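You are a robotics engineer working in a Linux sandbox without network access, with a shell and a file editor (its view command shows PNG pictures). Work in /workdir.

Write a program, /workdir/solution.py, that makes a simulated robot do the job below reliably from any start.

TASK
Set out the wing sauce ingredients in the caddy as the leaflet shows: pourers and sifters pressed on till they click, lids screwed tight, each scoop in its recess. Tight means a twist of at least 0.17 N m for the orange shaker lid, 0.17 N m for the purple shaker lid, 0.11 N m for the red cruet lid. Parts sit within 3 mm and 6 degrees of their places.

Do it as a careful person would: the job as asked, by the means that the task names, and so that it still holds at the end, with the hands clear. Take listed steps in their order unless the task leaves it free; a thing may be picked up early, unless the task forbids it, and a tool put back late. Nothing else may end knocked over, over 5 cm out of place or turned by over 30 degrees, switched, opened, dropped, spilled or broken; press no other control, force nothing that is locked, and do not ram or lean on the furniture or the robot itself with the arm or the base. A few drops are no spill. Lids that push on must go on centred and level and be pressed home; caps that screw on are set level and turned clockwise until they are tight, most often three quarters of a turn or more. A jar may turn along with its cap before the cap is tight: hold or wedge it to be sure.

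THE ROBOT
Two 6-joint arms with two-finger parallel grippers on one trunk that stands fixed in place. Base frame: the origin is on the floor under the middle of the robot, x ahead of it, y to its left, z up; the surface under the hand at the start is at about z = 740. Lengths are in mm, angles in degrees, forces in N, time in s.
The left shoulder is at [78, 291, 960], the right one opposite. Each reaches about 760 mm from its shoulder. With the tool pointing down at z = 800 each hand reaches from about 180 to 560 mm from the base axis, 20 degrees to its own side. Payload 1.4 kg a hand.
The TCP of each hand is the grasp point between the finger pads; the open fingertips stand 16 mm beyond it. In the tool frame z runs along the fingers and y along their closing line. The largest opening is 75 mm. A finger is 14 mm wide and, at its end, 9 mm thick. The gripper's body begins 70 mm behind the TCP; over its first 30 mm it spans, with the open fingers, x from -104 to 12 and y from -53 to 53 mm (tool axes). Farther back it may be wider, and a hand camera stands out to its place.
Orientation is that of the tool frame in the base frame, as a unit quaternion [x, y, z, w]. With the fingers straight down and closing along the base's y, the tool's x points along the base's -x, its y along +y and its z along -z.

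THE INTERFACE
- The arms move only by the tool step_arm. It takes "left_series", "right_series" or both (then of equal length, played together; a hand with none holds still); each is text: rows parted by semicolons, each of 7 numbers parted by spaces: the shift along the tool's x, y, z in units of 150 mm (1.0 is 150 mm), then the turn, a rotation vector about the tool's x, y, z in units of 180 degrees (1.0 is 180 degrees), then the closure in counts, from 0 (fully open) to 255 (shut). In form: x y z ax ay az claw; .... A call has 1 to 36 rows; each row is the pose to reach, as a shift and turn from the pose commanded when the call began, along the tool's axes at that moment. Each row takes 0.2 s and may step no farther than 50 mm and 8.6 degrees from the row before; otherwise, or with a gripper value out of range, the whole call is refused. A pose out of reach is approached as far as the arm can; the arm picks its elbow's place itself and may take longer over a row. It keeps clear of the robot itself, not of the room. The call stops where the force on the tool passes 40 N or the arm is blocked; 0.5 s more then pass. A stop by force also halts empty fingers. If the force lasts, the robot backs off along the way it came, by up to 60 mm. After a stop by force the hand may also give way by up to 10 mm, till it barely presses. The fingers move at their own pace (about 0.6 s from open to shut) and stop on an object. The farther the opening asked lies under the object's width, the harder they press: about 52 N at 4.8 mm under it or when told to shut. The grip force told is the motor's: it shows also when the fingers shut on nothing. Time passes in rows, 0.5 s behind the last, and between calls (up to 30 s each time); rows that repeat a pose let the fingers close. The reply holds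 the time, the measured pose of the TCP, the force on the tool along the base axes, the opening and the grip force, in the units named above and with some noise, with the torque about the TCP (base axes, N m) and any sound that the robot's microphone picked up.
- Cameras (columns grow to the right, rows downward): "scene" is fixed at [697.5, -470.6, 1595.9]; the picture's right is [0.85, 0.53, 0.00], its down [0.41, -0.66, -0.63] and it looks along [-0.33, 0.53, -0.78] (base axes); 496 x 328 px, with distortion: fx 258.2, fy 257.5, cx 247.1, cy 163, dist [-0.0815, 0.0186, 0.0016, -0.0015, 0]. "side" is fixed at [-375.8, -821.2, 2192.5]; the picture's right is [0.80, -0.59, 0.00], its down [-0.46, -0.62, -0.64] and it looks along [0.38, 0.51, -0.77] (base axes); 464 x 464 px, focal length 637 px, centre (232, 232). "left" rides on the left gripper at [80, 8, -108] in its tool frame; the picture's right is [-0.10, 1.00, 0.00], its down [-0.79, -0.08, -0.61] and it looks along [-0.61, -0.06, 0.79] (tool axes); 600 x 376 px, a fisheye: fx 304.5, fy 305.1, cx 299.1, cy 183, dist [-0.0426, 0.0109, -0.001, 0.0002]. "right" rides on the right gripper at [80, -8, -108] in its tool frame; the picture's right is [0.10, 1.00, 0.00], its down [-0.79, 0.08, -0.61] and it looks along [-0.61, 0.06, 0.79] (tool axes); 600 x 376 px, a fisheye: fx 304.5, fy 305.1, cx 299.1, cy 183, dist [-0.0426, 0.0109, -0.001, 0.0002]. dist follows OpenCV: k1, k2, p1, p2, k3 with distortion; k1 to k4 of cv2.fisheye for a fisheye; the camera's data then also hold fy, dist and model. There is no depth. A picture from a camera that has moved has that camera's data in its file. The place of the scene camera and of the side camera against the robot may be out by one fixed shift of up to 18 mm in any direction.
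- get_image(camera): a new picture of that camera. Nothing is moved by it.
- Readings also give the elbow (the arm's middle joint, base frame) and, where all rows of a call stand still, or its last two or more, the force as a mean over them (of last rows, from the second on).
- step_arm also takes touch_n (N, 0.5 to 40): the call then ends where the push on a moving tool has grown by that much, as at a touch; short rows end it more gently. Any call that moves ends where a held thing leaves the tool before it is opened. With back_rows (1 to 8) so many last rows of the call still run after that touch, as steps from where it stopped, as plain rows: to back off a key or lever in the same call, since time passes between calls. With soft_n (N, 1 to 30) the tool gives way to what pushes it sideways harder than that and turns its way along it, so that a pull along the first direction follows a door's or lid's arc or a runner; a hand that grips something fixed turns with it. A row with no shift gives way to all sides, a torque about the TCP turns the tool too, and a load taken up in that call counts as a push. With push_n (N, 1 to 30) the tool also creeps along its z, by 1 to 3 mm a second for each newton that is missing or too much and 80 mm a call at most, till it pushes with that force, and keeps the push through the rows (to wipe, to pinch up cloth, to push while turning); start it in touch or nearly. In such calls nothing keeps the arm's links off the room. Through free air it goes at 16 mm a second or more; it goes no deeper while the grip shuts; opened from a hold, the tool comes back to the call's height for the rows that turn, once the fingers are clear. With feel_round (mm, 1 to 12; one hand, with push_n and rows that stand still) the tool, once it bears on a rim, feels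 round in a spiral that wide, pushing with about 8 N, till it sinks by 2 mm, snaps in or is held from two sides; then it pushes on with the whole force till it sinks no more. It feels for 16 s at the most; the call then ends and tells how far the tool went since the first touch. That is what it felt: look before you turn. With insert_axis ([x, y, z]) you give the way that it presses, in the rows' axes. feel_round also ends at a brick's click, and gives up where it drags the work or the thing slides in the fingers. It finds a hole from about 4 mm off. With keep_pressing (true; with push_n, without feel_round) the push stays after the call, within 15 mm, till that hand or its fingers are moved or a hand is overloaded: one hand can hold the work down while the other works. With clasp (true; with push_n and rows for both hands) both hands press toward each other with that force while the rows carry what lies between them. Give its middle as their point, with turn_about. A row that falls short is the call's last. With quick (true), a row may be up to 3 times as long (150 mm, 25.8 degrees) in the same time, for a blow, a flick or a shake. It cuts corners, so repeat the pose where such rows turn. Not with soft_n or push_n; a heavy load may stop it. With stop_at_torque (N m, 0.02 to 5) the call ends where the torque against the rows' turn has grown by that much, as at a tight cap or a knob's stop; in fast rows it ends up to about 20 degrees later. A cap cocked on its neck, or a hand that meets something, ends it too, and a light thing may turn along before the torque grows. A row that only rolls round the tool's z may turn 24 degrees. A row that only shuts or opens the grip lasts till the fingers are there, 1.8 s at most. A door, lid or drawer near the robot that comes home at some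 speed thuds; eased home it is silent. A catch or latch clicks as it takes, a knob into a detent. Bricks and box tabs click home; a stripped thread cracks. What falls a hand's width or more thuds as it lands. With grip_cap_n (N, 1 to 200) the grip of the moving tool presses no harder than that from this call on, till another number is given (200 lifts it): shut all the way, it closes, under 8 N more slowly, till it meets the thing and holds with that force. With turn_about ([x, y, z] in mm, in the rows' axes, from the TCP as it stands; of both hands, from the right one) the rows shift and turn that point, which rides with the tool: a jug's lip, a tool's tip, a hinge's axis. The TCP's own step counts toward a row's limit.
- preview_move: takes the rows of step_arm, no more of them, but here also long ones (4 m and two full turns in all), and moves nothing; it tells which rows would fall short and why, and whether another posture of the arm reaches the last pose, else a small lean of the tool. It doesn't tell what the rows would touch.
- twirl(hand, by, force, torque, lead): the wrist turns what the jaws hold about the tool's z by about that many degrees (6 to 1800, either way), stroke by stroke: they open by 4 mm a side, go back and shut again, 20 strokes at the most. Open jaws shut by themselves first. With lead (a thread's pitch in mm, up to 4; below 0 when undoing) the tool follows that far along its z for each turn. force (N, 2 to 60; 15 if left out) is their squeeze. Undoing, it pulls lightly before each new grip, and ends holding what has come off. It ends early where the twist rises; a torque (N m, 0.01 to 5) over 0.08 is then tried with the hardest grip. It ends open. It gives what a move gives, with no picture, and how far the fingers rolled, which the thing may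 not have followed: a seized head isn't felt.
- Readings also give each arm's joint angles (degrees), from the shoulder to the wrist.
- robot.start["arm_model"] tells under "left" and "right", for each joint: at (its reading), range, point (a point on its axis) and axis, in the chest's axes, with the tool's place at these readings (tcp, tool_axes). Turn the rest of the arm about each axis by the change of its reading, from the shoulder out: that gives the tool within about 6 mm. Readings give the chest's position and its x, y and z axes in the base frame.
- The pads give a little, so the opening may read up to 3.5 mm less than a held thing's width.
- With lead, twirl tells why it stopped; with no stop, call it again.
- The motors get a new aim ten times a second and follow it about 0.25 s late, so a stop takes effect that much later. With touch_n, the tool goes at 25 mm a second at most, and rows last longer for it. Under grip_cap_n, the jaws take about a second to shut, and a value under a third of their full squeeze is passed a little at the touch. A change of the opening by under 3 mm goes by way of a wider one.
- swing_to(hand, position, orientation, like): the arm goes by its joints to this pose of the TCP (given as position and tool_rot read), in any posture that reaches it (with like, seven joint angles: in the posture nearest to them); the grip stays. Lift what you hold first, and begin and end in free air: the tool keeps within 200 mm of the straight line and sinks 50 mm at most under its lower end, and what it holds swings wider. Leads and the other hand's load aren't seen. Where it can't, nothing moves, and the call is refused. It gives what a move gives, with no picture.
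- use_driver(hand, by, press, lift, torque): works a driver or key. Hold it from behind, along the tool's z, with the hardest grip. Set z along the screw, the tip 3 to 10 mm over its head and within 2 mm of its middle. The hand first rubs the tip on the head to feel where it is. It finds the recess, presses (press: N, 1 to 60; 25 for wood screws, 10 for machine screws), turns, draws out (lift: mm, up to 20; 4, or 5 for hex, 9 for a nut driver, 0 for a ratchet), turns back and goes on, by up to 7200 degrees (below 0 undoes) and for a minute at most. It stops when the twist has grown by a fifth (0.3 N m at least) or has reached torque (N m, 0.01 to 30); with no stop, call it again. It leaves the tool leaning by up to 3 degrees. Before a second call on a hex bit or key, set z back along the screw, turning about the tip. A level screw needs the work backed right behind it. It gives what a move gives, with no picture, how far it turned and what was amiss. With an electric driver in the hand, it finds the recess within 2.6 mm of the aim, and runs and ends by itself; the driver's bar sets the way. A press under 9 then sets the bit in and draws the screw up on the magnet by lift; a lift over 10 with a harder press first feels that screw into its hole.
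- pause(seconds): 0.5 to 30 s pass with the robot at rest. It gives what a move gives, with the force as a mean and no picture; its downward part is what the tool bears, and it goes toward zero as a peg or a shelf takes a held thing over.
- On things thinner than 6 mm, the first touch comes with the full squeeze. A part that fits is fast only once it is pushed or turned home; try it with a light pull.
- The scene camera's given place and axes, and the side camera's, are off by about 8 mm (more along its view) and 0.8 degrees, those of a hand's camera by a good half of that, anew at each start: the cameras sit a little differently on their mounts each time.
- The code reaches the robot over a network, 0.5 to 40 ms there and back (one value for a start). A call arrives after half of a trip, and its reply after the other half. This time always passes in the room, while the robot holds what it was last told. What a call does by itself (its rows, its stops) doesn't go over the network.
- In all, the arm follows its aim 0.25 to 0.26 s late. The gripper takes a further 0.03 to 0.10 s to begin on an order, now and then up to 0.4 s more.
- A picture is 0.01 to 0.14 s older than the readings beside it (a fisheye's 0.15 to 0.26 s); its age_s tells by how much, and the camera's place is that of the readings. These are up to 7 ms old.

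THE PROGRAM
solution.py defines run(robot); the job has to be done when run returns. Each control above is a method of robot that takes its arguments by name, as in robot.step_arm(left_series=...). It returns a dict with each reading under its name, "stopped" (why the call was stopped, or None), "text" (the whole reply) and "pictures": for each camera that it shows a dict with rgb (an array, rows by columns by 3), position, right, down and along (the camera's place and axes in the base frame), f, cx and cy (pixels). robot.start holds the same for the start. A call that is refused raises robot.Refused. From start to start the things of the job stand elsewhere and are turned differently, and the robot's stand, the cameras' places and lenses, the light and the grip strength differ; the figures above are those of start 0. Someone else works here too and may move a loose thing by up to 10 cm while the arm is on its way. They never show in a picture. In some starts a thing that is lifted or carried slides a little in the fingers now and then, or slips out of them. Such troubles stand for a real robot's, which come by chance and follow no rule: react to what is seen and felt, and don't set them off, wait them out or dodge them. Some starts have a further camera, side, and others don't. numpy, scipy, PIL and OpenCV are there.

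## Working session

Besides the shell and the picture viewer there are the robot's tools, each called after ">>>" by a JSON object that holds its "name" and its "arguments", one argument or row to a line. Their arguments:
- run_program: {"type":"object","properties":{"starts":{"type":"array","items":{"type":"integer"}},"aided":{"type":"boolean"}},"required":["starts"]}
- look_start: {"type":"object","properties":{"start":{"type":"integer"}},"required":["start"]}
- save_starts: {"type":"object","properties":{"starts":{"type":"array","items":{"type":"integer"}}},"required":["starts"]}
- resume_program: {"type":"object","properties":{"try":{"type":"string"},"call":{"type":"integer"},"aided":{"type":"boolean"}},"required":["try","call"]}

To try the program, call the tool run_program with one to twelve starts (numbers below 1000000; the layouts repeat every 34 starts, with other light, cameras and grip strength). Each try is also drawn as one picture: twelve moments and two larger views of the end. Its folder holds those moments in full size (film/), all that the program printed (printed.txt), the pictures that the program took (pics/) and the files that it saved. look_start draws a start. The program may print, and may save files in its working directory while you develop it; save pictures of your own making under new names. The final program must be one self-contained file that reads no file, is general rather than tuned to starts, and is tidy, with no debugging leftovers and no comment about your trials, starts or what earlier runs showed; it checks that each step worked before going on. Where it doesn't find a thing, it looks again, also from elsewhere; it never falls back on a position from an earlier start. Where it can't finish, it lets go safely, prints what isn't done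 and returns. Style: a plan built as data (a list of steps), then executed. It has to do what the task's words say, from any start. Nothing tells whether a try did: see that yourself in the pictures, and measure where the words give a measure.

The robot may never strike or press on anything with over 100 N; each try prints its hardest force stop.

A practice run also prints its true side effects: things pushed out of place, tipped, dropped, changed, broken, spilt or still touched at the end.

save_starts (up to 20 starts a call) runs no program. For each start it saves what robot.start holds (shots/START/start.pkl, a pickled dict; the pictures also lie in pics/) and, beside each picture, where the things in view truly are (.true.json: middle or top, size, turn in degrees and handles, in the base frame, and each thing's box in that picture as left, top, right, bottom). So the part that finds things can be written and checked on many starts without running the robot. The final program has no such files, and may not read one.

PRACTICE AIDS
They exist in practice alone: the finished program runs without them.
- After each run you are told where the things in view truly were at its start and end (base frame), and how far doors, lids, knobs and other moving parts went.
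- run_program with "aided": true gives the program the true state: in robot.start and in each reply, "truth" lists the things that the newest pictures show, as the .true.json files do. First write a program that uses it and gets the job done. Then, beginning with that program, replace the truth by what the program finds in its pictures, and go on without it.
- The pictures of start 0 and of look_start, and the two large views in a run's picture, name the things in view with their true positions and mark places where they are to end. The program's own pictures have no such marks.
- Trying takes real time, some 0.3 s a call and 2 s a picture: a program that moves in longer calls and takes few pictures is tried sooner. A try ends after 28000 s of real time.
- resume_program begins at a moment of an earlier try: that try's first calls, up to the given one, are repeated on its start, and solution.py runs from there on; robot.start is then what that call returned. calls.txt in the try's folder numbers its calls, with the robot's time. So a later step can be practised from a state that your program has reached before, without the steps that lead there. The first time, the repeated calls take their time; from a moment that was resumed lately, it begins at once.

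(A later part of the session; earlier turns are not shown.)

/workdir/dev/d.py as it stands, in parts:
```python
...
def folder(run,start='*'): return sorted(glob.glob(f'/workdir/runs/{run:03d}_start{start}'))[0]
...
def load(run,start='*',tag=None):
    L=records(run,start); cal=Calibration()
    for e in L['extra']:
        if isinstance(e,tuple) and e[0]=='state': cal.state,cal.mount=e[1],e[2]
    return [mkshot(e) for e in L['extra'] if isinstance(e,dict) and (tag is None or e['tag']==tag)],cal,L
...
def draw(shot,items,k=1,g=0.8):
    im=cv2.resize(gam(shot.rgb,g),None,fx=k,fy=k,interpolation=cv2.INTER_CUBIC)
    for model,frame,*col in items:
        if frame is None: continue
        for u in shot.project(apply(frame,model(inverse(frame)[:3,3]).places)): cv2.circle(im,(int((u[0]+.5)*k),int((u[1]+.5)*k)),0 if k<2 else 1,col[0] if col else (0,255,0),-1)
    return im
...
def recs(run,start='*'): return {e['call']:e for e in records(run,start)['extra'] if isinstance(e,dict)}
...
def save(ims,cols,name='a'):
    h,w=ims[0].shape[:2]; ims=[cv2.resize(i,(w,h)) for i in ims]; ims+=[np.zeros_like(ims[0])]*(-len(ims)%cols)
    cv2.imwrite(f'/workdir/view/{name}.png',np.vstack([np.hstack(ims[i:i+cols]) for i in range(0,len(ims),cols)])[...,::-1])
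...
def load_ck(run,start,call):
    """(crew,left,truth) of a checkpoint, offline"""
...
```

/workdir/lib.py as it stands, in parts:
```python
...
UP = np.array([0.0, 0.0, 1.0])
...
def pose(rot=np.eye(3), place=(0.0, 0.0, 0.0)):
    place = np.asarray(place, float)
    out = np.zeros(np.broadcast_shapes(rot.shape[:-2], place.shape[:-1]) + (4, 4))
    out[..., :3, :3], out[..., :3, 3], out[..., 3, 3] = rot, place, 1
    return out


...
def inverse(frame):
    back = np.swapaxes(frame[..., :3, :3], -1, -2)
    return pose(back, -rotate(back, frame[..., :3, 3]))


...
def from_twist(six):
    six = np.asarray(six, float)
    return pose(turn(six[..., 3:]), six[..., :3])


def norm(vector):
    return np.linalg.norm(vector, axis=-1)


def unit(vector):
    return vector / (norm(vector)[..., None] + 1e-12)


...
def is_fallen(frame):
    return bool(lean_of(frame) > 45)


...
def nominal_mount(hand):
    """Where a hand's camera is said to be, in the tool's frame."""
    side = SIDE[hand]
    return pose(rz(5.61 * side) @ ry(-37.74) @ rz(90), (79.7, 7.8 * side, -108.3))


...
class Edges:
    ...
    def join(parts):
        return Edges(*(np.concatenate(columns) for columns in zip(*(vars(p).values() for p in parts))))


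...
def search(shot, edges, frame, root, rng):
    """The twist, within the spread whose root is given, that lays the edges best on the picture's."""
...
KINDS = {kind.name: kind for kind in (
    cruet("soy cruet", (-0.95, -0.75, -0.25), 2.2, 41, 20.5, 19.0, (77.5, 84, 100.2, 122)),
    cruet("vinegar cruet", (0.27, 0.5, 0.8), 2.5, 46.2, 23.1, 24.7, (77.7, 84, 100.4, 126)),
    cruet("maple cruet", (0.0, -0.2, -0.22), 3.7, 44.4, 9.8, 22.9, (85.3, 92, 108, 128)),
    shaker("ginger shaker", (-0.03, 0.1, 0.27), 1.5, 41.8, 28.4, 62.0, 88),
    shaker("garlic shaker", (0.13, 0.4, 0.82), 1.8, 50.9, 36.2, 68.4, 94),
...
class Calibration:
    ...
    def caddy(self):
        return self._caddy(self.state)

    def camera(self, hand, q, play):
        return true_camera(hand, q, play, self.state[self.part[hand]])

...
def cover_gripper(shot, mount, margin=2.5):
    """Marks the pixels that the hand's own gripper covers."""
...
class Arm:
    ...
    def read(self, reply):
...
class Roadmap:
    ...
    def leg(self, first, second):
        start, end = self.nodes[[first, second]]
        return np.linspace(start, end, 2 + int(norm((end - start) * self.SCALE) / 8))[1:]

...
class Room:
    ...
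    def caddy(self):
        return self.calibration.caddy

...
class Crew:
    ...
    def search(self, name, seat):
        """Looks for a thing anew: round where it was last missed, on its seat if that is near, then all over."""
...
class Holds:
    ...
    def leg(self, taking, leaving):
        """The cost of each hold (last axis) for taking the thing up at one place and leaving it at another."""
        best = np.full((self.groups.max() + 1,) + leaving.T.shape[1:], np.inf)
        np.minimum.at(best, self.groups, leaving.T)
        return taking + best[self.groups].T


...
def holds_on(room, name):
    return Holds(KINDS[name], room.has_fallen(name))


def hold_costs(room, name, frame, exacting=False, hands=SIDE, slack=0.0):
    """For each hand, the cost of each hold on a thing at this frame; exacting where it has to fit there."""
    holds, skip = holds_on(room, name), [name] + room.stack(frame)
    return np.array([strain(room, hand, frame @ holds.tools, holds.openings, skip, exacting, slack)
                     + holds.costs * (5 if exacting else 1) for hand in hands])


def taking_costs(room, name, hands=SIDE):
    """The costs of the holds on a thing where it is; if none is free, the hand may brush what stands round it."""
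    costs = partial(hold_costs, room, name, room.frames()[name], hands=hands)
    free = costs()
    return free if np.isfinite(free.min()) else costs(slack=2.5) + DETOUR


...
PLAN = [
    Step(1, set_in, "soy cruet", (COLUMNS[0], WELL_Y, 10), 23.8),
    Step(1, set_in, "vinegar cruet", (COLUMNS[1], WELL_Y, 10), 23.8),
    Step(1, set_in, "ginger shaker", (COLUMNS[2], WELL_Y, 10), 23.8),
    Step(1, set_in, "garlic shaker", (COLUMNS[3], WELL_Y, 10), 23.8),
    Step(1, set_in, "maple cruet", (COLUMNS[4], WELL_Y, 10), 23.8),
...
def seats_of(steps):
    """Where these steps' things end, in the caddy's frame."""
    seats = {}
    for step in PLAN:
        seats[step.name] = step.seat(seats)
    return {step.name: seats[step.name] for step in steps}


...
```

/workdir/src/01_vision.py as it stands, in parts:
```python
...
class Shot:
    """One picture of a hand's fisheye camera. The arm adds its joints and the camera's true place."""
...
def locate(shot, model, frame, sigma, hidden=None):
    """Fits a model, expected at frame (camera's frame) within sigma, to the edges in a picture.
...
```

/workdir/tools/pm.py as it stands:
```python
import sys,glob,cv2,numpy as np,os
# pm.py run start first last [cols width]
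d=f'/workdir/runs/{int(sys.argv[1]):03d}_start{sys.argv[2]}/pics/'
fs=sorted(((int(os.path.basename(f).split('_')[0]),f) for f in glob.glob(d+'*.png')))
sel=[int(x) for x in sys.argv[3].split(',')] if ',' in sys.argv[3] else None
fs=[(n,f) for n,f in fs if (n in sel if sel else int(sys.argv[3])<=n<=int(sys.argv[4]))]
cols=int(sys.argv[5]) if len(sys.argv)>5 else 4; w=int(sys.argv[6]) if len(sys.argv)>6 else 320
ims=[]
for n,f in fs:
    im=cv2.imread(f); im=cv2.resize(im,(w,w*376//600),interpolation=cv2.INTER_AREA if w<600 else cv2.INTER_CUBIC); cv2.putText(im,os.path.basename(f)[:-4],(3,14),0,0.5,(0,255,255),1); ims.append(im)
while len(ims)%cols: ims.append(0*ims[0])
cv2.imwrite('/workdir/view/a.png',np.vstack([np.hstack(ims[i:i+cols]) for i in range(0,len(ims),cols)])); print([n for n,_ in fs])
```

```bash
cd /workdir && cat src/01_vision.py | sed -n 1,175p; cat runs/042_start1012/pics/383_left.json; python3 tools/pm.py 42 1012 355,379,383,415,429,433 0 3 520
```

```text
# ---------------------------------------------------------------------------- pictures

EDGE_STRENGTH = 0.06


def sample(image, uv, mode=cv2.INTER_LINEAR):
    """Image values at the pixel places uv (... x 2); zero outside."""
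    flat = np.asarray(uv, np.float32).reshape(-1, 2)
    count = len(flat)
    flat = np.concatenate([flat, np.zeros((-count % 1024 or 1024 * (count == 0), 2), np.float32)])
    values = cv2.remap(image, flat.reshape(-1, 1024, 2), None, mode)
    return values.reshape((-1,) + image.shape[2:])[:count].reshape(np.shape(uv)[:-1] + image.shape[2:])


class Shot:
    """One picture of a hand's fisheye camera. The arm adds its joints and the camera's true place."""

    def __init__(self, picture, hand, opening=75.0):
        self.hand, self.opening = hand, opening
        self.rgb = picture["rgb"].astype(np.float32)
        self.focal = np.array([picture["f"], picture["fy"]])
        self.centre = np.array([picture["cx"], picture["cy"]])
        self.dist = np.array(picture["dist"], float)
        self.joints = self.play = self.camera = self.bamboo = None
        rows, columns = np.indices(self.rgb.shape[:2])
        self.lit = np.hypot(columns - self.centre[0], rows - self.centre[1]) < 1.02 * self.focal[0]
        self.lit[:2] = self.lit[-2:] = self.lit[:, :2] = self.lit[:, -2:] = False
        self.clear = self.lit.astype(np.uint8)

    def project(self, points):
        """Pixels of points given in the camera's frame."""
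        radius = np.hypot(points[..., 0], points[..., 1]) + 1e-9
        angle = np.arctan2(radius, points[..., 2])
        bent = angle * (1 + np.polyval(np.r_[self.dist[::-1], 0], np.minimum(angle, 1.6) ** 2))
        return points[..., :2] * (bent / radius)[..., None] * self.focal + self.centre

    def pixels(self, points):
        """Pixels of points given in the base frame."""
        return self.project((points - self.camera[:3, 3]) @ self.camera[:3, :3])

    def quality(self, points, cameras=None):
        """How well points on the table show, from this camera or from others like it; 1 is good."""
        cameras = self.camera if cameras is None else cameras
        seen = apply(inverse(cameras), points)
        clear = sample(cv2.erode(self.clear, np.ones((25, 25), np.uint8)), self.project(seen), cv2.INTER_NEAREST)
        back, above = points[:, 0] - cameras[..., 0, 3, None], cameras[..., 2, 3, None] - points[:, 2]
        past_plate = back * (PLATE_Z - points[:, 2]) < (points[:, 0] - PLATE_X) * above
        return 300.0 * clear * past_plate * above / norm(seen) ** 2


@lru_cache(maxsize=6)
def slopes(shot, blur):
    """Colour gradients along columns and rows, as parts of the local brightness."""
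    soft = cv2.GaussianBlur(shot.rgb, (0, 0), blur)
    level = cv2.GaussianBlur(cv2.transform(shot.rgb, np.full((3, 3), 1 / 3)), (0, 0), blur + 1) + 25
    return [cv2.Sobel(soft, cv2.CV_32F, dx, 1 - dx, scale=(blur + 0.6) / 8) / level for dx in (1, 0)]


@dataclass
class Edges:
    """Sample points on a model's edges: place, direction, the way inward, colour step and weight."""
    places: np.ndarray
    along: np.ndarray
    inward: np.ndarray
    step: np.ndarray
    weight: np.ndarray

    def __getitem__(self, chosen):
        return Edges(*(column[chosen] for column in vars(self).values()))

    def __len__(self):
        return len(self.places)

    @staticmethod
    def of(places, along, inward, step=(0, 0, 0), weight=1.0):
        """A step of zero stands for any change of colour."""
        full = [np.broadcast_to(np.asarray(v, float), places.shape) for v in (along, inward, step)]
        return Edges(places, *full[:2], unit(full[2]), np.broadcast_to(weight, len(places)))

    @staticmethod
    def join(parts):
        return Edges(*(np.concatenate(columns) for columns in zip(*(vars(p).values() for p in parts))))


@dataclass
class Fit:
    """A model's pose in the camera's frame and how well the picture bears it out."""
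    frame: np.ndarray
    information: np.ndarray
    support: float
    seen: float
    surprise: float


def edge_pixels(shot, edges, frame):
    """Pixels of the edge points, their inward normals and how they move with the model's twist."""
    uv = shot.project(apply(frame, edges.places))
    tangent = shot.project(apply(frame, edges.places + 0.01 * edges.along)) - uv
    inward = shot.project(apply(frame, edges.places + 0.01 * edges.inward)) - uv
    normal = unit(tangent[:, ::-1] * [1, -1])
    normal *= np.where((normal * inward).sum(1) < 0, -1, 1)[:, None]
    moved = shot.project(apply(frame @ from_twist(0.01 * np.eye(6)), edges.places))
    return uv, normal, (moved - uv).transpose(1, 2, 0) / 0.01


def edge_strength(shot, blur, uv, normal, step):
    """How strongly the picture shows each edge (last but one axis of uv) at these pixels."""
    by_column, by_row = (sample(slope, uv) for slope in slopes(shot, blur))
    nx, ny = normal[..., :1].astype(np.float32), normal[..., 1:].astype(np.float32)
    across, along = by_column * nx + by_row * ny, by_row * nx - by_column * ny
    size = np.sqrt(np.einsum("...k,...k->...", across, across))
    strength = np.where(step.any(1), np.einsum("...nk,nk->...n", across, step.astype(np.float32)), size)
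    return np.maximum(strength - 0.5 * np.sqrt(np.einsum("...k,...k->...", along, along)), 0)


def nearest_edges(shot, uv, normal, step, reach):
    """Offsets along the normals to the best edge within reach, and the strengths there."""
    offsets = np.arange(-reach - 0.5, reach + 0.51, 0.5)
    strength = edge_strength(shot, 0.7, uv + offsets[:, None, None] * normal, normal, step)
    before, here, after = strength[:-2], strength[1:-1], strength[2:]
    peak = (here >= before) & (here > after)
    merit = peak * here / (here + EDGE_STRENGTH) * np.exp(-0.7 * (offsets[1:-1, None] / reach) ** 2)
    best, index = merit.argmax(0), np.arange(len(uv))
    found = merit[best, index] > 0
    offsets = offsets[1:-1][best]
    low, middle, high = edge_strength(shot, 0.7, uv + (offsets + [[-1], [0], [1]])[..., None] * normal, normal, step)
    fine = np.clip(0.5 * (low - high) / np.minimum(low - 2 * middle + high, -1e-6), -0.5, 0.5)
    return offsets + fine, here[best, index] * found


def search(shot, edges, frame, root, rng):
    """The twist, within the spread whose root is given, that lays the edges best on the picture's."""
    edges = edges[::1 + len(edges) // 160]
    uv, normal, motion = edge_pixels(shot, edges, frame)
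    motion = (motion @ root).astype(np.float32)
    across = np.einsum("nd,ndk->nk", normal, motion)
    if np.sqrt((across ** 2).sum(1).mean()) < 0.7:
        return np.zeros(6)
    mean, spread, best = np.zeros(6), 1.2 * np.eye(6), np.zeros(6)
    for count in (1500, 700, 500, 400, 300):
        pixels = np.sqrt(((across @ spread) ** 2).sum(1).mean())
        blur = 0.7 if pixels < 3 else 1.5 if pixels < 9 else 2.5
        tries = np.vstack([best, mean + rng.standard_normal((count, 6)) @ spread.T]).astype(np.float32)
        at = (tries @ motion.reshape(-1, 6).T).reshape(len(tries), -1, 2) + uv.astype(np.float32)
        strength = edge_strength(shot, blur, at, normal, edges.step)
        shown = np.where(sample(shot.clear, at, cv2.INTER_NEAREST), strength / (strength + EDGE_STRENGTH), 0.25)
        merit = shown @ edges.weight / edges.weight.sum() - 0.004 * (tries ** 2).sum(1)
        order = np.argsort(-merit)[:count // 25]
        best, mean = tries[order[0]], tries[order[:6]].mean(0)
        spread = np.linalg.cholesky(np.cov(tries[order].T) + 0.1 * spread @ spread.T)
        if pixels < 0.8:
            break
    return root @ best


def locate(shot, model, frame, sigma, hidden=None):
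    """Fits a model, expected at frame (camera's frame) within sigma, to the edges in a picture.

    sigma holds six deviations (shift and turn in the model's axes) or their covariance. model
    gives its edges as seen from an eye; hidden tells which points (camera's frame) are covered.
    """
    covariance = np.diag(np.square(sigma)) if np.ndim(sigma) == 1 else sigma
    prior, root, expected = np.linalg.inv(covariance), np.linalg.cholesky(covariance), frame

    def in_view(at):
        edges = model(inverse(at)[:3, 3])
        points = apply(at, edges.places)
        clear = sample(shot.clear, shot.project(points), cv2.INTER_NEAREST) > 0
        if hidden is not None:
            clear &= ~hidden(points)
        return edges[clear], edges.weight[clear].sum() / max(edges.weight.sum(), 1e-9)

    for stage, reach in enumerate((None, 2.5, 2.0, 1.5, 1.5)):
        edges, seen = in_view(frame)
        if len(edges) < 10:
{"position": [385.8, 351.5, 959.3], "right": [-0.7701, 0.6379, -0.0106], "down": [0.5408, 0.6616, 0.5195], "along": [0.3384, 0.3944, -0.8544], "f": 304.5, "cx": 299.1, "cy": 183.0, "fy": 305.1, "dist": [-0.0426, 0.0109, -0.001, 0.0002], "model": "fisheye", "age_s": 0.218}[355, 379, 383, 415, 429, 433]
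```

View /workdir/view/a.png

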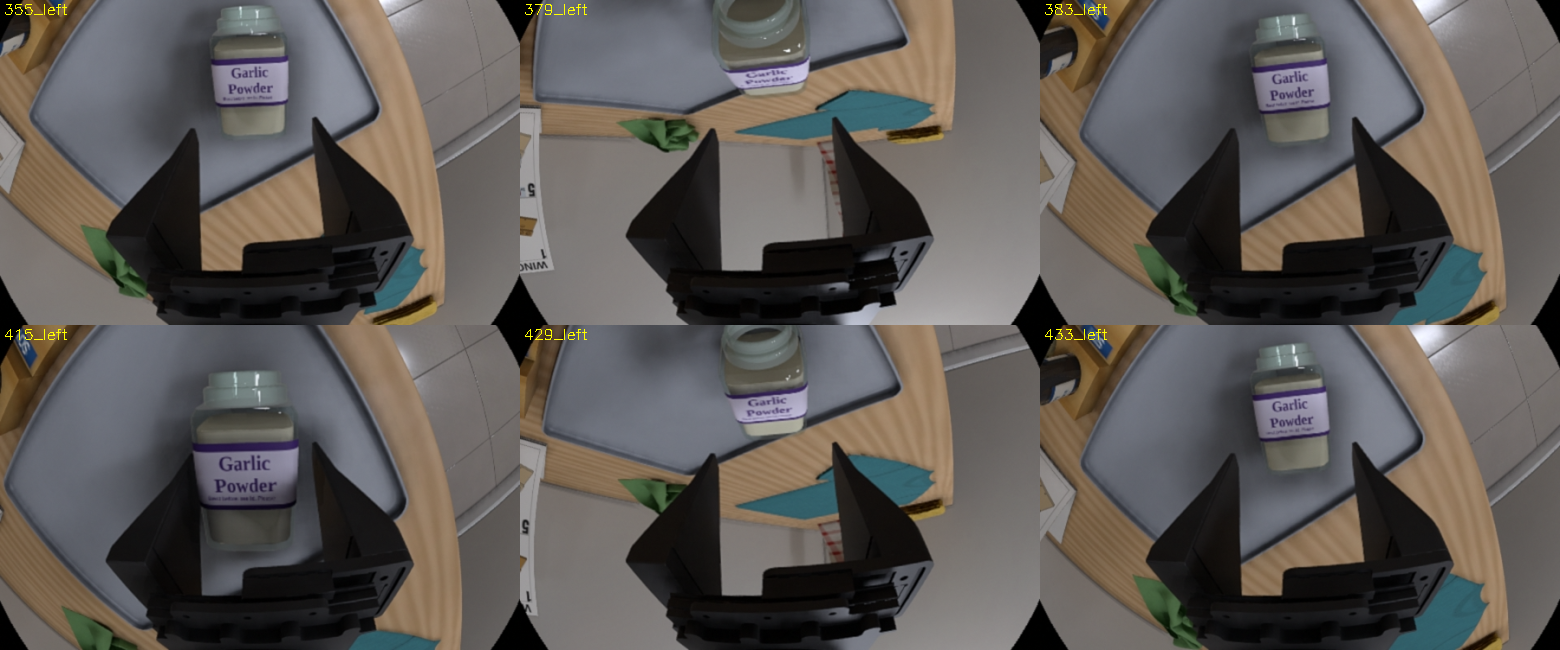

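```bash
cd /workdir && grep -B6 -A8 "other way round" runs/041_start*/dev.txt | grep -v "caddy\|CK " | cut -c10-190 | head -90; echo; grep -B5 "other way round" runs/040_start*/dev.txt | grep -v "caddy\|CK " | cut -c10-170 | head -50
```

```text
start223/dev.txt-254 SEARCH garlic shaker found [ 95. -28.  50.] lean 90 true (array([ 98., -30.,  43.]), 90) cpu 34
start223/dev.txt-254 take garlic left
start223/dev.txt-257    see garlic ok sup 0.57 seen 0.80 ch [-11.6  -8.5   8.1  -5.1  15.4   0.1] lean 74.5 err [ 3.2 41.2 42. ]
start223/dev.txt-257    see garlic ok sup 0.92 seen 0.83 ch [ 6.3 -1.9 -0.3  0.3  2.9 -1.2] lean 108.4 err [  2.1 -33.5  56.2]
start223/dev.txt:garlic shaker: it lies the other way round
start223/dev.txt-258 take garlic right
start223/dev.txt-262    see garlic ok sup 0.54 seen 1.00 ch [-1.7  0.7  1.6 -0.6  9.  -3.4] lean 117.4 err [  2.8 -32.4  57.3]
start223/dev.txt-262    see garlic NO sup 0.43 seen 0.86 ch [0. 0. 0. 0. 0. 0.] lean 62.6 err [ 5.8 34.5 22.6]
start223/dev.txt-262    see ts NO sup 0.00 seen 0.00 ch [0. 0. 0. 0. 0. 0.] lean 0.0 err [5.  3.4 1.1]
start223/dev.txt-265    see garlic ok sup 0.62 seen 1.00 ch [-2.5  0.3  0.3  0.  -3.5 -3.2] lean 113.9 err [  2.6 -30.9  59.5]
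start223/dev.txt-265    see garlic NO sup 0.39 seen 1.00 ch [0. 0. 0. 0. 0. 0.] lean 66.1 err [ 5.6 37.9 28.9]

start223/dev.txt-474 SEARCH maple cruet found [-56. -30.  40.] lean 91 true (array([-58., -29.,  40.]), 90) cpu 54
start223/dev.txt-474 take maple left
start223/dev.txt-477    see maple ok sup 0.62 seen 0.55 ch [-3.3 -1.  -1.6 -0.5  1.5  1.3] lean 89.2 err [ 6.  65.  61.8]
start223/dev.txt-477    see maple ok sup 0.68 seen 0.76 ch [ 0.1  0.9 -0.5  1.  -1.6  0. ] lean 89.2 err [ -0.1 -25.5  63. ]
start223/dev.txt:maple cruet: it lies the other way round
start223/dev.txt-478 take maple left
start223/dev.txt-481    see maple ok sup 0.67 seen 0.66 ch [-0.6 -3.3 -0.8 -2.8  0.5  0.6] lean 89.7 err [  3.1 -26.6  63.6]
start223/dev.txt-481    see maple ok sup 0.72 seen 0.41 ch [ 1.7  4.5  3.  -0.1  1.3  0.8] lean 89.0 err [ 0.7 60.7 65.8]
start223/dev.txt-481    see garlic NO sup 0.44 seen 0.71 ch [0. 0. 0. 0. 0. 0.] lean 90.2 err [-45.9  -2.8  58.2]
start223/dev.txt-481    see white NO sup 0.00 seen 0.00 ch [0. 0. 0. 0. 0. 0.] lean 0.0 err [277.7 895.3 758.6]
start223/dev.txt-485    see maple ok sup 0.58 seen 0.82 ch [-1.6  2.6 -2.5  1.5 -1.8 -1. ] lean 87.9 err [  0.4 -29.1  65.3]
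start223/dev.txt-488   closed off [ 0.4  0.6 -0.5] opening 44.2 / 44.4 F [-0.2  0.5  1. ]
```

```bash
cd /workdir && for s in 223; do sed -n 96,135p runs/041_start$s/dev.txt | grep -v "caddy\|CK " | cut -c1-170; sed -n 215,246p runs/041_start$s/dev.txt | grep -v "caddy\|CK " | cut -c1-170; done; ./py <<'E'
import glob,re
# all double reviews of fallen things in 041: (support as found, seen) vs (support flipped, seen)
for f in sorted(glob.glob('/workdir/runs/041_*/dev.txt')):
    L=[l for l in open(f) if ' see ' in l]
    for a,b in zip(L,L[1:]):
        A,B=a.split(),b.split()
        if A[0]==B[0] and A[2]==B[2] and float(re.search(r'lean (\S+)',a)[1])>45: print(f.split('/')[-2][9:],A[0],A[2],A[3],A[5],A[7],'| flipped',B[3],B[5],B[7])
E
```

```text
254 SEARCH garlic shaker found [ 95. -28.  50.] lean 90 true (array([ 98., -30.,  43.]), 90) cpu 34
254 take garlic left
257    see garlic ok sup 0.57 seen 0.80 ch [-11.6  -8.5   8.1  -5.1  15.4   0.1] lean 74.5 err [ 3.2 41.2 42. ]
257    see garlic ok sup 0.92 seen 0.83 ch [ 6.3 -1.9 -0.3  0.3  2.9 -1.2] lean 108.4 err [  2.1 -33.5  56.2]
garlic shaker: it lies the other way round
258 take garlic right
262    see garlic ok sup 0.54 seen 1.00 ch [-1.7  0.7  1.6 -0.6  9.  -3.4] lean 117.4 err [  2.8 -32.4  57.3]
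262    see garlic NO sup 0.43 seen 0.86 ch [0. 0. 0. 0. 0. 0.] lean 62.6 err [ 5.8 34.5 22.6]
262    see ts NO sup 0.00 seen 0.00 ch [0. 0. 0. 0. 0. 0.] lean 0.0 err [5.  3.4 1.1]
265    see garlic ok sup 0.62 seen 1.00 ch [-2.5  0.3  0.3  0.  -3.5 -3.2] lean 113.9 err [  2.6 -30.9  59.5]
265    see garlic NO sup 0.39 seen 1.00 ch [0. 0. 0. 0. 0. 0.] lean 66.1 err [ 5.6 37.9 28.9]
265    see ts NO sup 0.00 seen 0.00 ch [0. 0. 0. 0. 0. 0.] lean 0.0 err [5.2 3.1 2.1]
270    see garlic ok sup 0.77 seen 1.00 ch [2.  0.5 3.2 0.1 7.7 0.3] lean 121.6 err [  2.2 -28.8  56.3]
274   !! MOVED garlic [-1. -4.  0.] to [450.0, 11.0, 783.0] yaw 92.0 88.0 tilt 90 90
275   closed off [0.  0.4 0.1] opening 50.6 / 50.9 F [ 0.1 -0.1  1. ]
277    see garlic ok sup 0.71 seen 0.89 ch [-0.3 -0.3  0.3 -0.5  0.8  1.5] lean 122.4 err [ -1.8 -27.5  56.5]
278   taken stance [471.  14. 808. -41.  13.] open 50.6 in hand [ 34.9  -0.3 -26.2] F [ 1.7  1.  -2.4] true [102.6 -32.2  29. ] yaw 179 tilt 90
281    see garlic ok sup 0.78 seen 0.89 ch [ 0.  -0.  -0.   0.5  0.1  0.3] lean 90.3 err [30.5 -1.4 39. ]
284    see garlic ok sup 0.76 seen 0.89 ch [-0.1 -0.   0.1  0.1  0.   0.1] lean 90.0 err [30.6 -1.8 38.8]
284   approach off [-10.4   0.2   0.6  -0.1   0.    0.2] push 0.3 heard '' stop None [41. 46.] true [ 85.2 -68.5  15. ] yaw -93 tilt 123
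286   descend off [-6.3 -0.5  1.5  0.2 -0.4 -0.3] push 2.0 heard '' stop None  true [ 85.2 -67.5  11. ] yaw -94 tilt 123
288   let_go off [-6.3 -0.8  0.6 -0.1 -0.1 -0.2] push 0.1 heard '' stop None  true [ 74.2 -67.7  -4. ] yaw -93 tilt 90
289 take garlic left
293    see garlic NO sup 0.38 seen 0.83 ch [0. 0. 0. 0. 0. 0.] lean 89.9 err [41.7 -1.4 53.9]
garlic shaker: it is not where it was
303 SEARCH garlic shaker found [ 76. -66.  42.] lean 89 true (array([ 74., -68.,  43.]), 90) cpu 43
303 take garlic right
307    see garlic NO sup 0.48 seen 0.90 ch [0. 0. 0. 0. 0. 0.] lean 89.2 err [-45.4   4.9  45.3]
garlic shaker: it is not where it was
327 SEARCH garlic shaker found [ 74. -72.  53.] lean 90 true (array([ 74., -68.,  43.]), 90) cpu 55
garlic shaker: no hand can bring it there
474 SEARCH maple cruet found [-56. -30.  40.] lean 91 true (array([-58., -29.,  40.]), 90) cpu 54
474 take maple left
477    see maple ok sup 0.62 seen 0.55 ch [-3.3 -1.  -1.6 -0.5  1.5  1.3] lean 89.2 err [ 6.  65.  61.8]
477    see maple ok sup 0.68 seen 0.76 ch [ 0.1  0.9 -0.5  1.  -1.6  0. ] lean 89.2 err [ -0.1 -25.5  63. ]
maple cruet: it lies the other way round
478 take maple left
481    see maple ok sup 0.67 seen 0.66 ch [-0.6 -3.3 -0.8 -2.8  0.5  0.6] lean 89.7 err [  3.1 -26.6  63.6]
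481    see maple ok sup 0.72 seen 0.41 ch [ 1.7  4.5  3.  -0.1  1.3  0.8] lean 89.0 err [ 0.7 60.7 65.8]
481    see garlic NO sup 0.44 seen 0.71 ch [0. 0. 0. 0. 0. 0.] lean 90.2 err [-45.9  -2.8  58.2]
481    see white NO sup 0.00 seen 0.00 ch [0. 0. 0. 0. 0. 0.] lean 0.0 err [277.7 895.3 758.6]
485    see maple ok sup 0.58 seen 0.82 ch [-1.6  2.6 -2.5  1.5 -1.8 -1. ] lean 87.9 err [  0.4 -29.1  65.3]
488   closed off [ 0.4  0.6 -0.5] opening 44.2 / 44.4 F [-0.2  0.5  1. ]
490    see maple ok sup 0.49 seen 0.69 ch [0.3 0.  0.  1.5 0.6 0.1] lean 88.5 err [ -1.2 -29.   64. ]
491   taken stance [493. 170. 827.  13.  33.] open 44.2 in hand [ 50.    0.2 -20.1] F [-0.2 -0.1 -3.5] true [-55.6 -26.   12. ] yaw -50 tilt 91
494    see maple ok sup 0.53 seen 0.84 ch [ 0.2  0.3  0.3 -0.   0.5 -0.2] lean 90.4 err [-19.4 -22.8  66.1]
497    see maple ok sup 0.58 seen 0.82 ch [ 0.1  0.   0.2 -0.2  0.2  0.1] lean 89.9 err [-19.7 -22.4  65.5]
497   approach off [-11.3  -1.3   0.7  -0.2  -0.1   0.1] push 0.8 heard 'thud' stop None [-63.  31.] true [-349.1  -52.1  -28. ] yaw -5 tilt 89
500   descend off [-2.   0.6  1.1 -0.1 -0.3  0.5] push 3.6 heard 'thud' stop None  true [-351.2  -50.1  -37. ] yaw -21 tilt 90
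502   let_go off [-0.8 -0.5  0.  -0.2  0.  -0. ] push 0.3 heard 'thud' stop None  true [-351.2  -50.1  -38. ] yaw 140 tilt 90
503 take maple left
506    see maple NO sup 0.44 seen 1.00 ch [0. 0. 0. 0. 0. 0.] lean 89.8 err [-19.  -23.1  66.2]
maple cruet: it is not where it was
516 SEARCH maple cruet found [-353.  -50.   25.] lean 90 true (array([-351.,  -50.,   26.]), 90) cpu 23
516 take maple left
519    see maple ok sup 0.69 seen 0.67 ch [ 0.2 -3.3  0.4 -1.   0.7 -0.9] lean 89.6 err [42.3 46.5 63.9]
1009 332 maple ok 0.74 1.00 | flipped NO 0.39 1.00
1009 404 maple ok 0.71 1.00 | flipped NO 0.36 1.00
1009 501 blue ok 0.73 1.00 | flipped ok 0.54 1.00
1009 504 blue ok 0.76 1.00 | flipped ok 0.59 1.00
220 125 ginger ok 0.57 0.88 | flipped ok 0.57 0.41
220 151 ginger ok 0.69 1.00 | flipped NO 0.45 1.00
220 448 maple ok 0.70 0.72 | flipped ok 0.71 0.88
221 200 soy ok 0.70 1.00 | flipped NO 0.47 1.00
221 365 vinegar ok 0.70 0.59 | flipped ok 0.68 0.94
221 495 maple ok 0.64 0.55 | flipped ok 0.64 0.88
221 704 beige ok 0.52 0.91 | flipped NO 0.47 1.00
222 232 ginger ok 0.60 0.80 | flipped ok 0.65 0.95
222 402 garlic ok 0.67 1.00 | flipped NO 0.45 1.00
223 152 ginger ok 0.65 1.00 | flipped NO 0.36 1.00
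223 176 ginger ok 0.64 0.84 | flipped ok 0.66 0.98
223 257 garlic ok 0.57 0.80 | flipped ok 0.92 0.83
223 262 garlic ok 0.54 1.00 | flipped NO 0.43 0.86
223 265 garlic ok 0.62 1.00 | flipped NO 0.39 1.00
223 477 maple ok 0.62 0.55 | flipped ok 0.68 0.76
223 481 maple ok 0.67 0.66 | flipped ok 0.72 0.41
223 519 maple ok 0.69 0.67 | flipped ok 0.60 0.97
223 656 beige ok 0.77 1.00 | flipped ok 0.64 1.00
224 168 garlic ok 0.55 0.88 | flipped ok 0.57 0.37
224 198 garlic ok 0.63 1.00 | flipped NO 0.31 0.91
224 392 vinegar ok 0.74 1.00 | flipped ok 0.52 0.87
224 396 vinegar ok 0.73 1.00 | flipped ok 0.73 0.64
224 421 vinegar ok 0.64 0.69 | flipped ok 0.64 1.00
224 594 blue ok 0.82 1.00 | flipped ok 0.50 1.00
224 597 blue ok 0.84 1.00 | flipped ok 0.66 1.00
224 626 blue ok 0.66 1.00 | flipped ok 0.50 0.95
224 629 blue ok 0.70 1.00 | flipped ok 0.48 1.00
```

```bash
cd /workdir && sed -n 175,244p src/01_vision.py; cat > dev/pic.py <<'E'
import json
def pshot(run,start,call,hand='left',opening=75):
    f=f'/workdir/runs/{run:03d}_start{start}/pics/{call:03d}_{hand}'; J=json.load(open(f+'.json')); J['rgb']=cv2.imread(f+'.png')[...,::-1]
    S=Shot(J,hand,opening); S.camera=pose(Rotation.from_matrix(np.array([J['right'],J['down'],J['along']]).T).as_matrix(),J['position']); cover_gripper(S,nominal_mount(hand)); return S
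E
./py <<'E'
exec(open('/workdir/dev/pic.py').read())
K=KINDS['garlic shaker']; ims=[]
# first guess from picture 383
S=pshot(42,1012,383,opening=67)
def ray(S,uv):
    p=(np.array(uv)-S.centre)/S.focal; a=norm(p); return S.camera[:3,:3]@np.r_[np.sin(a)*p/a,np.cos(a)]
def hit(S,uv,z):
    r=ray(S,uv); return S.camera[:3,3]+r*(z-S.camera[2,3])/r[2]
a,b=hit(S,(298,158),770),hit(S,(281,20),770); print(a,b)
z=unit(b-a); F0=pose(np.array([np.cross(UP,z),UP,z]).T,a)
for call in (355,383,433,415,379,407,429,177,181):
    S=pshot(42,1012,call,opening=67); out=[]
    for F in (F0,F0@K.flip):
        best=None
        for k in range(5):
            rng=np.random.default_rng(k); G=F@from_twist(rng.normal(0,[5,5,5,2,2,2]) if k else np.zeros(6))
            f=locate(S,K.edges,inverse(S.camera)@G,np.array([8,8,8,5,5,5.])); f=locate(S,K.edges,f.frame,np.array([2.5,2.5,2.5,2,2,2.]))
            if best is None or f.support>best.support: best=f
        out.append(best)
    print(call,[(round(f.support,2),round(f.seen,2)) for f in out])
    if call in (383,415,379,429):
        for f in out: ims.append(draw(S,[(K.edges,f.frame)],2)[:520,400:800])
save(ims,4)
E
```

```text
        if len(edges) < 10:
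            return Fit(expected, np.zeros((6, 6)), 0.0, 0.0, 0.0)
        if reach is None:
            frame = frame @ from_twist(search(shot, edges, frame, root, np.random.default_rng(stage)))
            continue
        uv, normal, motion = edge_pixels(shot, edges, frame)
        slope = np.einsum("nd,ndk->nk", normal, motion)
        offset, strength = nearest_edges(shot, uv, normal, edges.step, reach)
        trust = strength / (strength + EDGE_STRENGTH)
        away, change = twist(inverse(expected) @ frame), np.zeros(6)
        for scale in (reach / 2, 0.7, 0.5, 0.5):
            weight = 2.0 * edges.weight * trust ** 2 / (1 + ((offset - slope @ change) / scale) ** 2)
            information = slope.T @ (slope * weight[:, None])
            change = np.linalg.solve(information + prior, slope.T @ (weight * offset) - prior @ away)
        frame = frame @ from_twist(change)
    agrees = np.minimum(2 * trust, 1) * np.exp(-0.5 * ((offset - slope @ change) / 0.8) ** 2)
    away = twist(inverse(expected) @ frame)
    return Fit(frame, information, float(agrees @ edges.weight / edges.weight.sum()), float(seen),
               float(np.sqrt(away @ prior @ away)))


class Grid:
    """A level raster over the table; its rows go with x, its columns with y."""

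    def __init__(self, low, high, pitch):
        self.low, self.pitch = np.array(low, float), pitch
        self.shape = tuple(next_fast_len(int(size)) * 4 for size in np.ceil((high - self.low) / pitch / 4))
        self.xy = self.low + pitch * np.stack(np.indices(self.shape), -1)

    def view(self, shot, height):
        """The picture as it lies on the plane at this height, and where it shows that plane."""
        coarse = self.xy[::4, ::4] + 1.5 * self.pitch
        uv = shot.pixels(np.concatenate([coarse, np.full(coarse.shape[:2] + (1,), height)], -1))
        uv = cv2.resize(uv.astype(np.float32), self.shape[::-1])
        return cv2.remap(shot.rgb, uv, None, cv2.INTER_LINEAR), cv2.remap(shot.clear, uv, None, cv2.INTER_NEAREST)

    def peaks(self, score, apart, count):
        """Cells of the highest scores, each the best within some distance."""
        size = 2 * int(apart / self.pitch) + 1
        cells = np.argwhere((score >= cv2.dilate(score, np.ones((size, size), np.uint8))) & (score > 0))
        return [tuple(cell) for cell in cells[np.argsort(-score[tuple(cells.T)])[:count]]]


def edge_field(colours, clear, blur):
    """Edges as complex numbers: twice their direction, and a size that saturates."""
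    soft, total = cv2.GaussianBlur(colours, (0, 0), 0.7), np.ones((1, 3))
    level = cv2.GaussianBlur(cv2.transform(colours, total / 3), (0, 0), 2) + 25
    down, across = cv2.Sobel(soft, cv2.CV_32F, 0, 1), cv2.Sobel(soft, cv2.CV_32F, 1, 0)
    real, imaginary = cv2.transform(down * down - across * across, total), cv2.transform(2 * down * across, total)
    scale = cv2.erode(clear, np.ones((5, 5), np.uint8)) / (np.hypot(real, imaginary) + (8 * EDGE_STRENGTH * level) ** 2)
    return cv2.GaussianBlur(real * scale, (0, 0), blur) + 1j * cv2.GaussianBlur(imaginary * scale, (0, 0), blur)


def sweep(shot, edges, grid, height, yaws, blur, count, favour=1.0):
    """The likeliest (score, frame) for a model of level edges that stands on a plane."""
    levels = np.unique(edges.places[:, 2])
    spectra = [fft2(edge_field(*grid.view(shot, height + level), blur)) for level in levels]
    scores = []
    for yaw in yaws:
        cells = np.round(edges.places @ rz(yaw).T / grid.pitch).astype(int)[:, :2] % grid.shape
        inward = edges.inward @ rz(yaw).T
        phase, total = edges.weight * (inward[:, 0] + 1j * inward[:, 1]) ** 2, 0
        for level, spectrum in zip(levels, spectra):
            pattern, chosen = np.zeros(grid.shape, np.complex64), edges.places[:, 2] == level
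            np.add.at(pattern, tuple(cells[chosen].T), phase[chosen])
            total = total + spectrum * fft2(pattern).conj()
        scores.append(ifft2(total).real / edges.weight.sum())
    score, turned = np.max(scores, 0) * favour, np.argmax(scores, 0)
    return [(score[cell], pose(rz(yaws[turned[cell]]), np.r_[grid.xy[cell], height]))
            for cell in grid.peaks(score, 12, count)]
[448.43 422.77 770.  ] [397.01 345.04 770.  ]
355 [(0.54, 1.0), (0.44, 1.0)]
383 [(0.61, 1.0), (0.48, 1.0)]
433 [(0.62, 1.0), (0.42, 1.0)]
415 [(0.57, 0.94), (0.38, 0.86)]
379 [(0.46, 0.84), (0.73, 0.87)]
407 [(0.47, 0.79), (0.68, 0.86)]
429 [(0.55, 0.77), (0.6, 1.0)]
177 [(0.51, 0.69), (0.7, 0.89)]
181 [(0.59, 0.7), (0.46, 0.96)]
```

View /workdir/view/a.png

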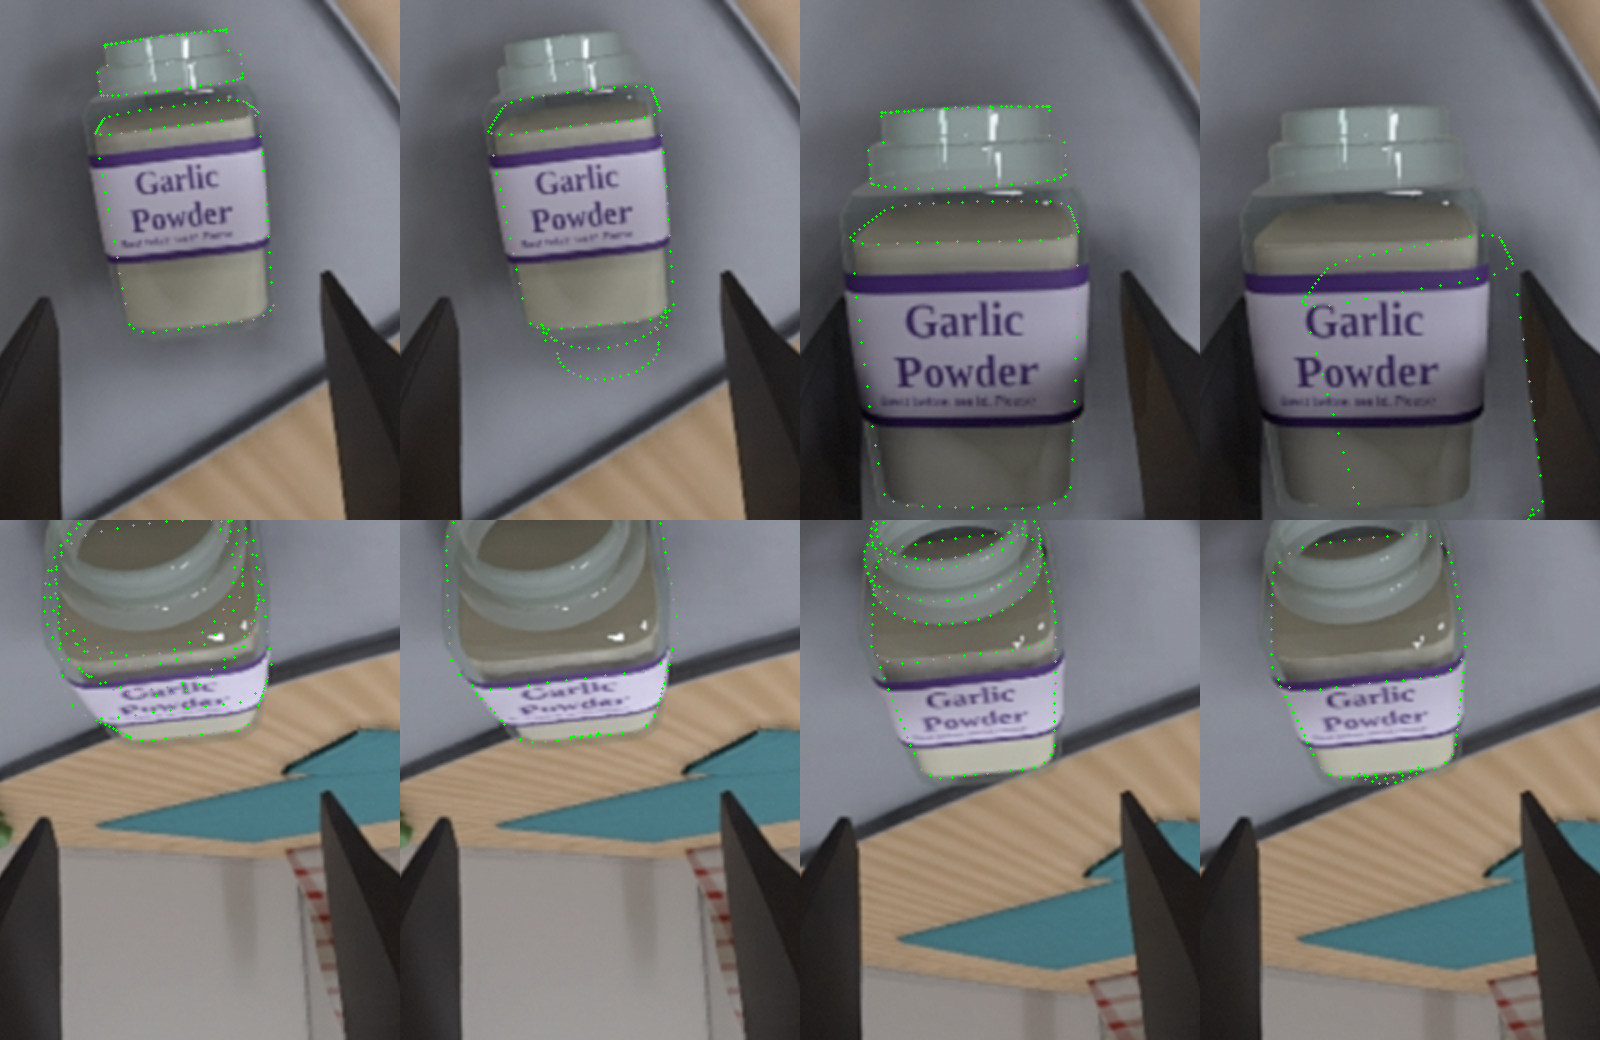

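```bash
cd /workdir && ./p2 <<'E'
import re,os
PART=int(os.environ['PART']) if 'PART' in os.environ else PART
if PART==0:
  for s in (1009,220,221,222,223,224):
    for c,e in recs(41,s).items():
        F=[f for f in e['fits'] if f[0] in KINDS and is_fallen(e['camera']@f[1])]
        if len(F)>=2 and F[0][0]==F[1][0]:
            K=KINDS[F[0][0]]; cs=unit(inverse(F[0][5])[:3,3]-K.top/2*UP)[2]
            print(s,c,F[0][0][:6],'cos %.2f'%cs,'as found %.2f flipped %.2f'%(F[0][2],F[1][2]),'<<<' if F[1][2]>F[0][2]-0.03 else '')
else:
  for s in (113,86,88,100,58,59,61,64,65,73,74,81):
    txt=open(folder(38,s)+'/dev.txt').read()
    for c,n in re.findall(r'CK (\d+) before (.*scoop)',txt)[:4]:
        crew,left,T=load_ck(38,s,int(c)); room=crew.room; room.barred=[]
        if n not in room.loose: continue
        H=holds_on(room,n); seat=room.caddy@seats_of(PLAN)[n]
        tot=H.leg(taking_costs(room,n),hold_costs(room,n,seat,True)).min(0)
        al=-H.points[:,1]; plain=(H.dips==0)
        keys=sorted(set(np.round(al[plain])))
        print(s,n[:-6].ljust(16),' '.join('%d:%.1f'%(k,tot[plain&(np.round(al)==k)].min()) for k in keys))
E
```

```text
1009 332 maple  cos -0.16 as found 0.74 flipped 0.39 
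1009 404 maple  cos -0.15 as found 0.71 flipped 0.36 
1009 501 blue p cos 0.65 as found 0.73 flipped 0.54 
1009 504 blue p cos 0.66 as found 0.76 flipped 0.59 
220 125 ginger cos -0.71 as found 0.57 flipped 0.57 <<<
220 151 ginger cos -0.08 as found 0.69 flipped 0.45 
220 448 maple  cos 0.95 as found 0.70 flipped 0.71 <<<
221 200 soy cr cos -0.13 as found 0.70 flipped 0.47 
221 365 vinega cos 0.84 as found 0.70 flipped 0.68 <<<
221 495 maple  cos 0.83 as found 0.64 flipped 0.64 <<<
222 232 ginger cos 0.85 as found 0.60 flipped 0.65 <<<
222 402 garlic cos 0.04 as found 0.67 flipped 0.45 
223 152 ginger cos 0.42 as found 0.65 flipped 0.36 
223 176 ginger cos 0.92 as found 0.64 flipped 0.66 <<<
223 257 garlic cos 0.92 as found 0.57 flipped 0.92 <<<
223 262 garlic cos -0.76 as found 0.54 flipped 0.43 
223 265 garlic cos -0.92 as found 0.62 flipped 0.39 
223 477 maple  cos 0.87 as found 0.62 flipped 0.68 <<<
223 481 maple  cos -0.74 as found 0.67 flipped 0.72 <<<
223 519 maple  cos 0.83 as found 0.69 flipped 0.60 
223 656 beige  cos -0.98 as found 0.77 flipped 0.64 
224 168 garlic cos -0.70 as found 0.55 flipped 0.57 <<<
224 198 garlic cos -0.11 as found 0.63 flipped 0.31 
224 392 vinega cos -0.33 as found 0.74 flipped 0.52 
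224 396 vinega cos -0.77 as found 0.73 flipped 0.73 <<<
224 421 vinega cos 0.88 as found 0.64 flipped 0.64 <<<
224 594 blue p cos -0.80 as found 0.82 flipped 0.50 
224 597 blue p cos -0.91 as found 0.84 flipped 0.66 
224 626 blue p cos 0.86 as found 0.66 flipped 0.50 
224 629 blue p cos 0.69 as found 0.70 flipped 0.48 
113 half tablespoon  0:9.4 34:1.1 49:2.6 76:0.7 93:6.8
113 half teaspoon    0:10.2 29:1.7 44:1.4 76:2.6 93:inf
113 teaspoon         0:8.7 32:1.4 47:3.8 76:0.8 93:6.9
113 tablespoon       0:8.9 38:1.1 53:2.1 76:1.1 93:11.0
86 half tablespoon  0:inf 34:inf 49:inf 76:inf 93:inf
86 half teaspoon    0:11.2 29:inf 44:inf 76:inf 93:inf
86 teaspoon         0:15.3 32:inf 47:inf 76:inf 93:inf
86 tablespoon       0:8.5 38:0.9 53:0.9 76:0.9 93:7.9
88 half tablespoon  0:9.1 34:0.5 49:0.4 76:0.4 93:6.4
88 teaspoon         0:inf 32:2.1 47:0.9 76:0.4 93:6.4
88 half teaspoon    0:8.7 29:1.0 44:0.7 76:0.5 93:6.5
88 tablespoon       0:8.2 38:0.4 53:0.3 76:0.3 93:6.3
100 half tablespoon  0:15.7 34:0.8 49:0.4 76:0.3 93:6.3
100 half teaspoon    0:8.8 29:2.5 44:inf 76:1.8 93:7.0
100 teaspoon         0:11.9 32:1.1 47:1.0 76:0.8 93:6.8
100 tablespoon       0:8.2 38:0.4 53:0.4 76:0.4 93:6.3
58 half tablespoon  0:inf 34:inf 49:inf 76:inf 93:inf
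58 half teaspoon    0:inf 29:inf 44:inf 76:inf 93:inf
58 teaspoon         0:8.1 32:0.5 47:1.0 76:0.5 93:inf
58 tablespoon       0:13.0 38:1.3 53:1.3 76:1.0 93:8.0
59 half tablespoon  0:9.2 34:0.6 49:0.5 76:0.5 93:6.8
59 half teaspoon    0:8.5 29:0.5 44:0.5 76:0.4 93:6.6
59 teaspoon         0:8.2 32:0.4 47:0.3 76:0.3 93:6.5
59 tablespoon       0:14.6 38:inf 53:inf 76:inf 93:inf
61 half tablespoon  0:9.0 34:0.5 49:0.4 76:0.4 93:6.4
61 half teaspoon    0:8.7 29:1.2 44:1.2 76:0.9 93:6.6
61 teaspoon         0:8.2 32:0.5 47:0.4 76:0.3 93:6.3
61 tablespoon       0:8.2 38:0.9 53:inf 76:inf 93:6.9
64 half tablespoon  0:9.5 34:1.1 49:2.0 76:0.8 93:7.0
64 half teaspoon    0:9.0 29:1.9 44:1.1 76:inf 93:8.7
64 teaspoon         0:7.9 32:1.7 47:1.5 76:1.0 93:7.1
64 tablespoon       0:12.2 38:inf 53:inf 76:inf 93:inf
65 half tablespoon  0:9.0 34:0.5 49:0.4 76:0.5 93:6.6
65 half teaspoon    0:8.2 29:0.6 44:0.7 76:1.6 93:inf
65 tablespoon       0:8.6 38:0.4 53:0.3 76:0.3 93:6.5
65 teaspoon         0:8.2 32:0.5 47:0.4 76:0.4 93:6.5
73 half teaspoon    0:9.9 29:3.1 44:inf 76:1.1 93:7.1
73 teaspoon         0:9.5 32:2.5 47:inf 76:0.5 93:7.0
73 tablespoon       0:9.7 38:inf 53:1.3 76:1.0 93:7.0
73 half tablespoon  0:9.5 34:3.5 49:2.4 76:0.8 93:7.0
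74 half tablespoon  0:8.5 34:0.5 49:0.5 76:0.5 93:6.7
74 half teaspoon    0:8.8 29:0.6 44:0.5 76:0.6 93:6.7
74 teaspoon         0:8.2 32:0.4 47:0.3 76:0.3 93:6.5
74 tablespoon       0:8.7 38:inf 53:inf 76:inf 93:inf
81 half tablespoon  0:8.8 34:0.5 49:0.4 76:0.5 93:6.6
81 half teaspoon    0:14.5 29:inf 44:inf 76:inf 93:inf
81 tablespoon       0:8.6 38:0.4 53:0.3 76:0.3 93:6.5
81 teaspoon         0:8.2 32:0.5 47:0.4 76:0.3 93:6.5
```

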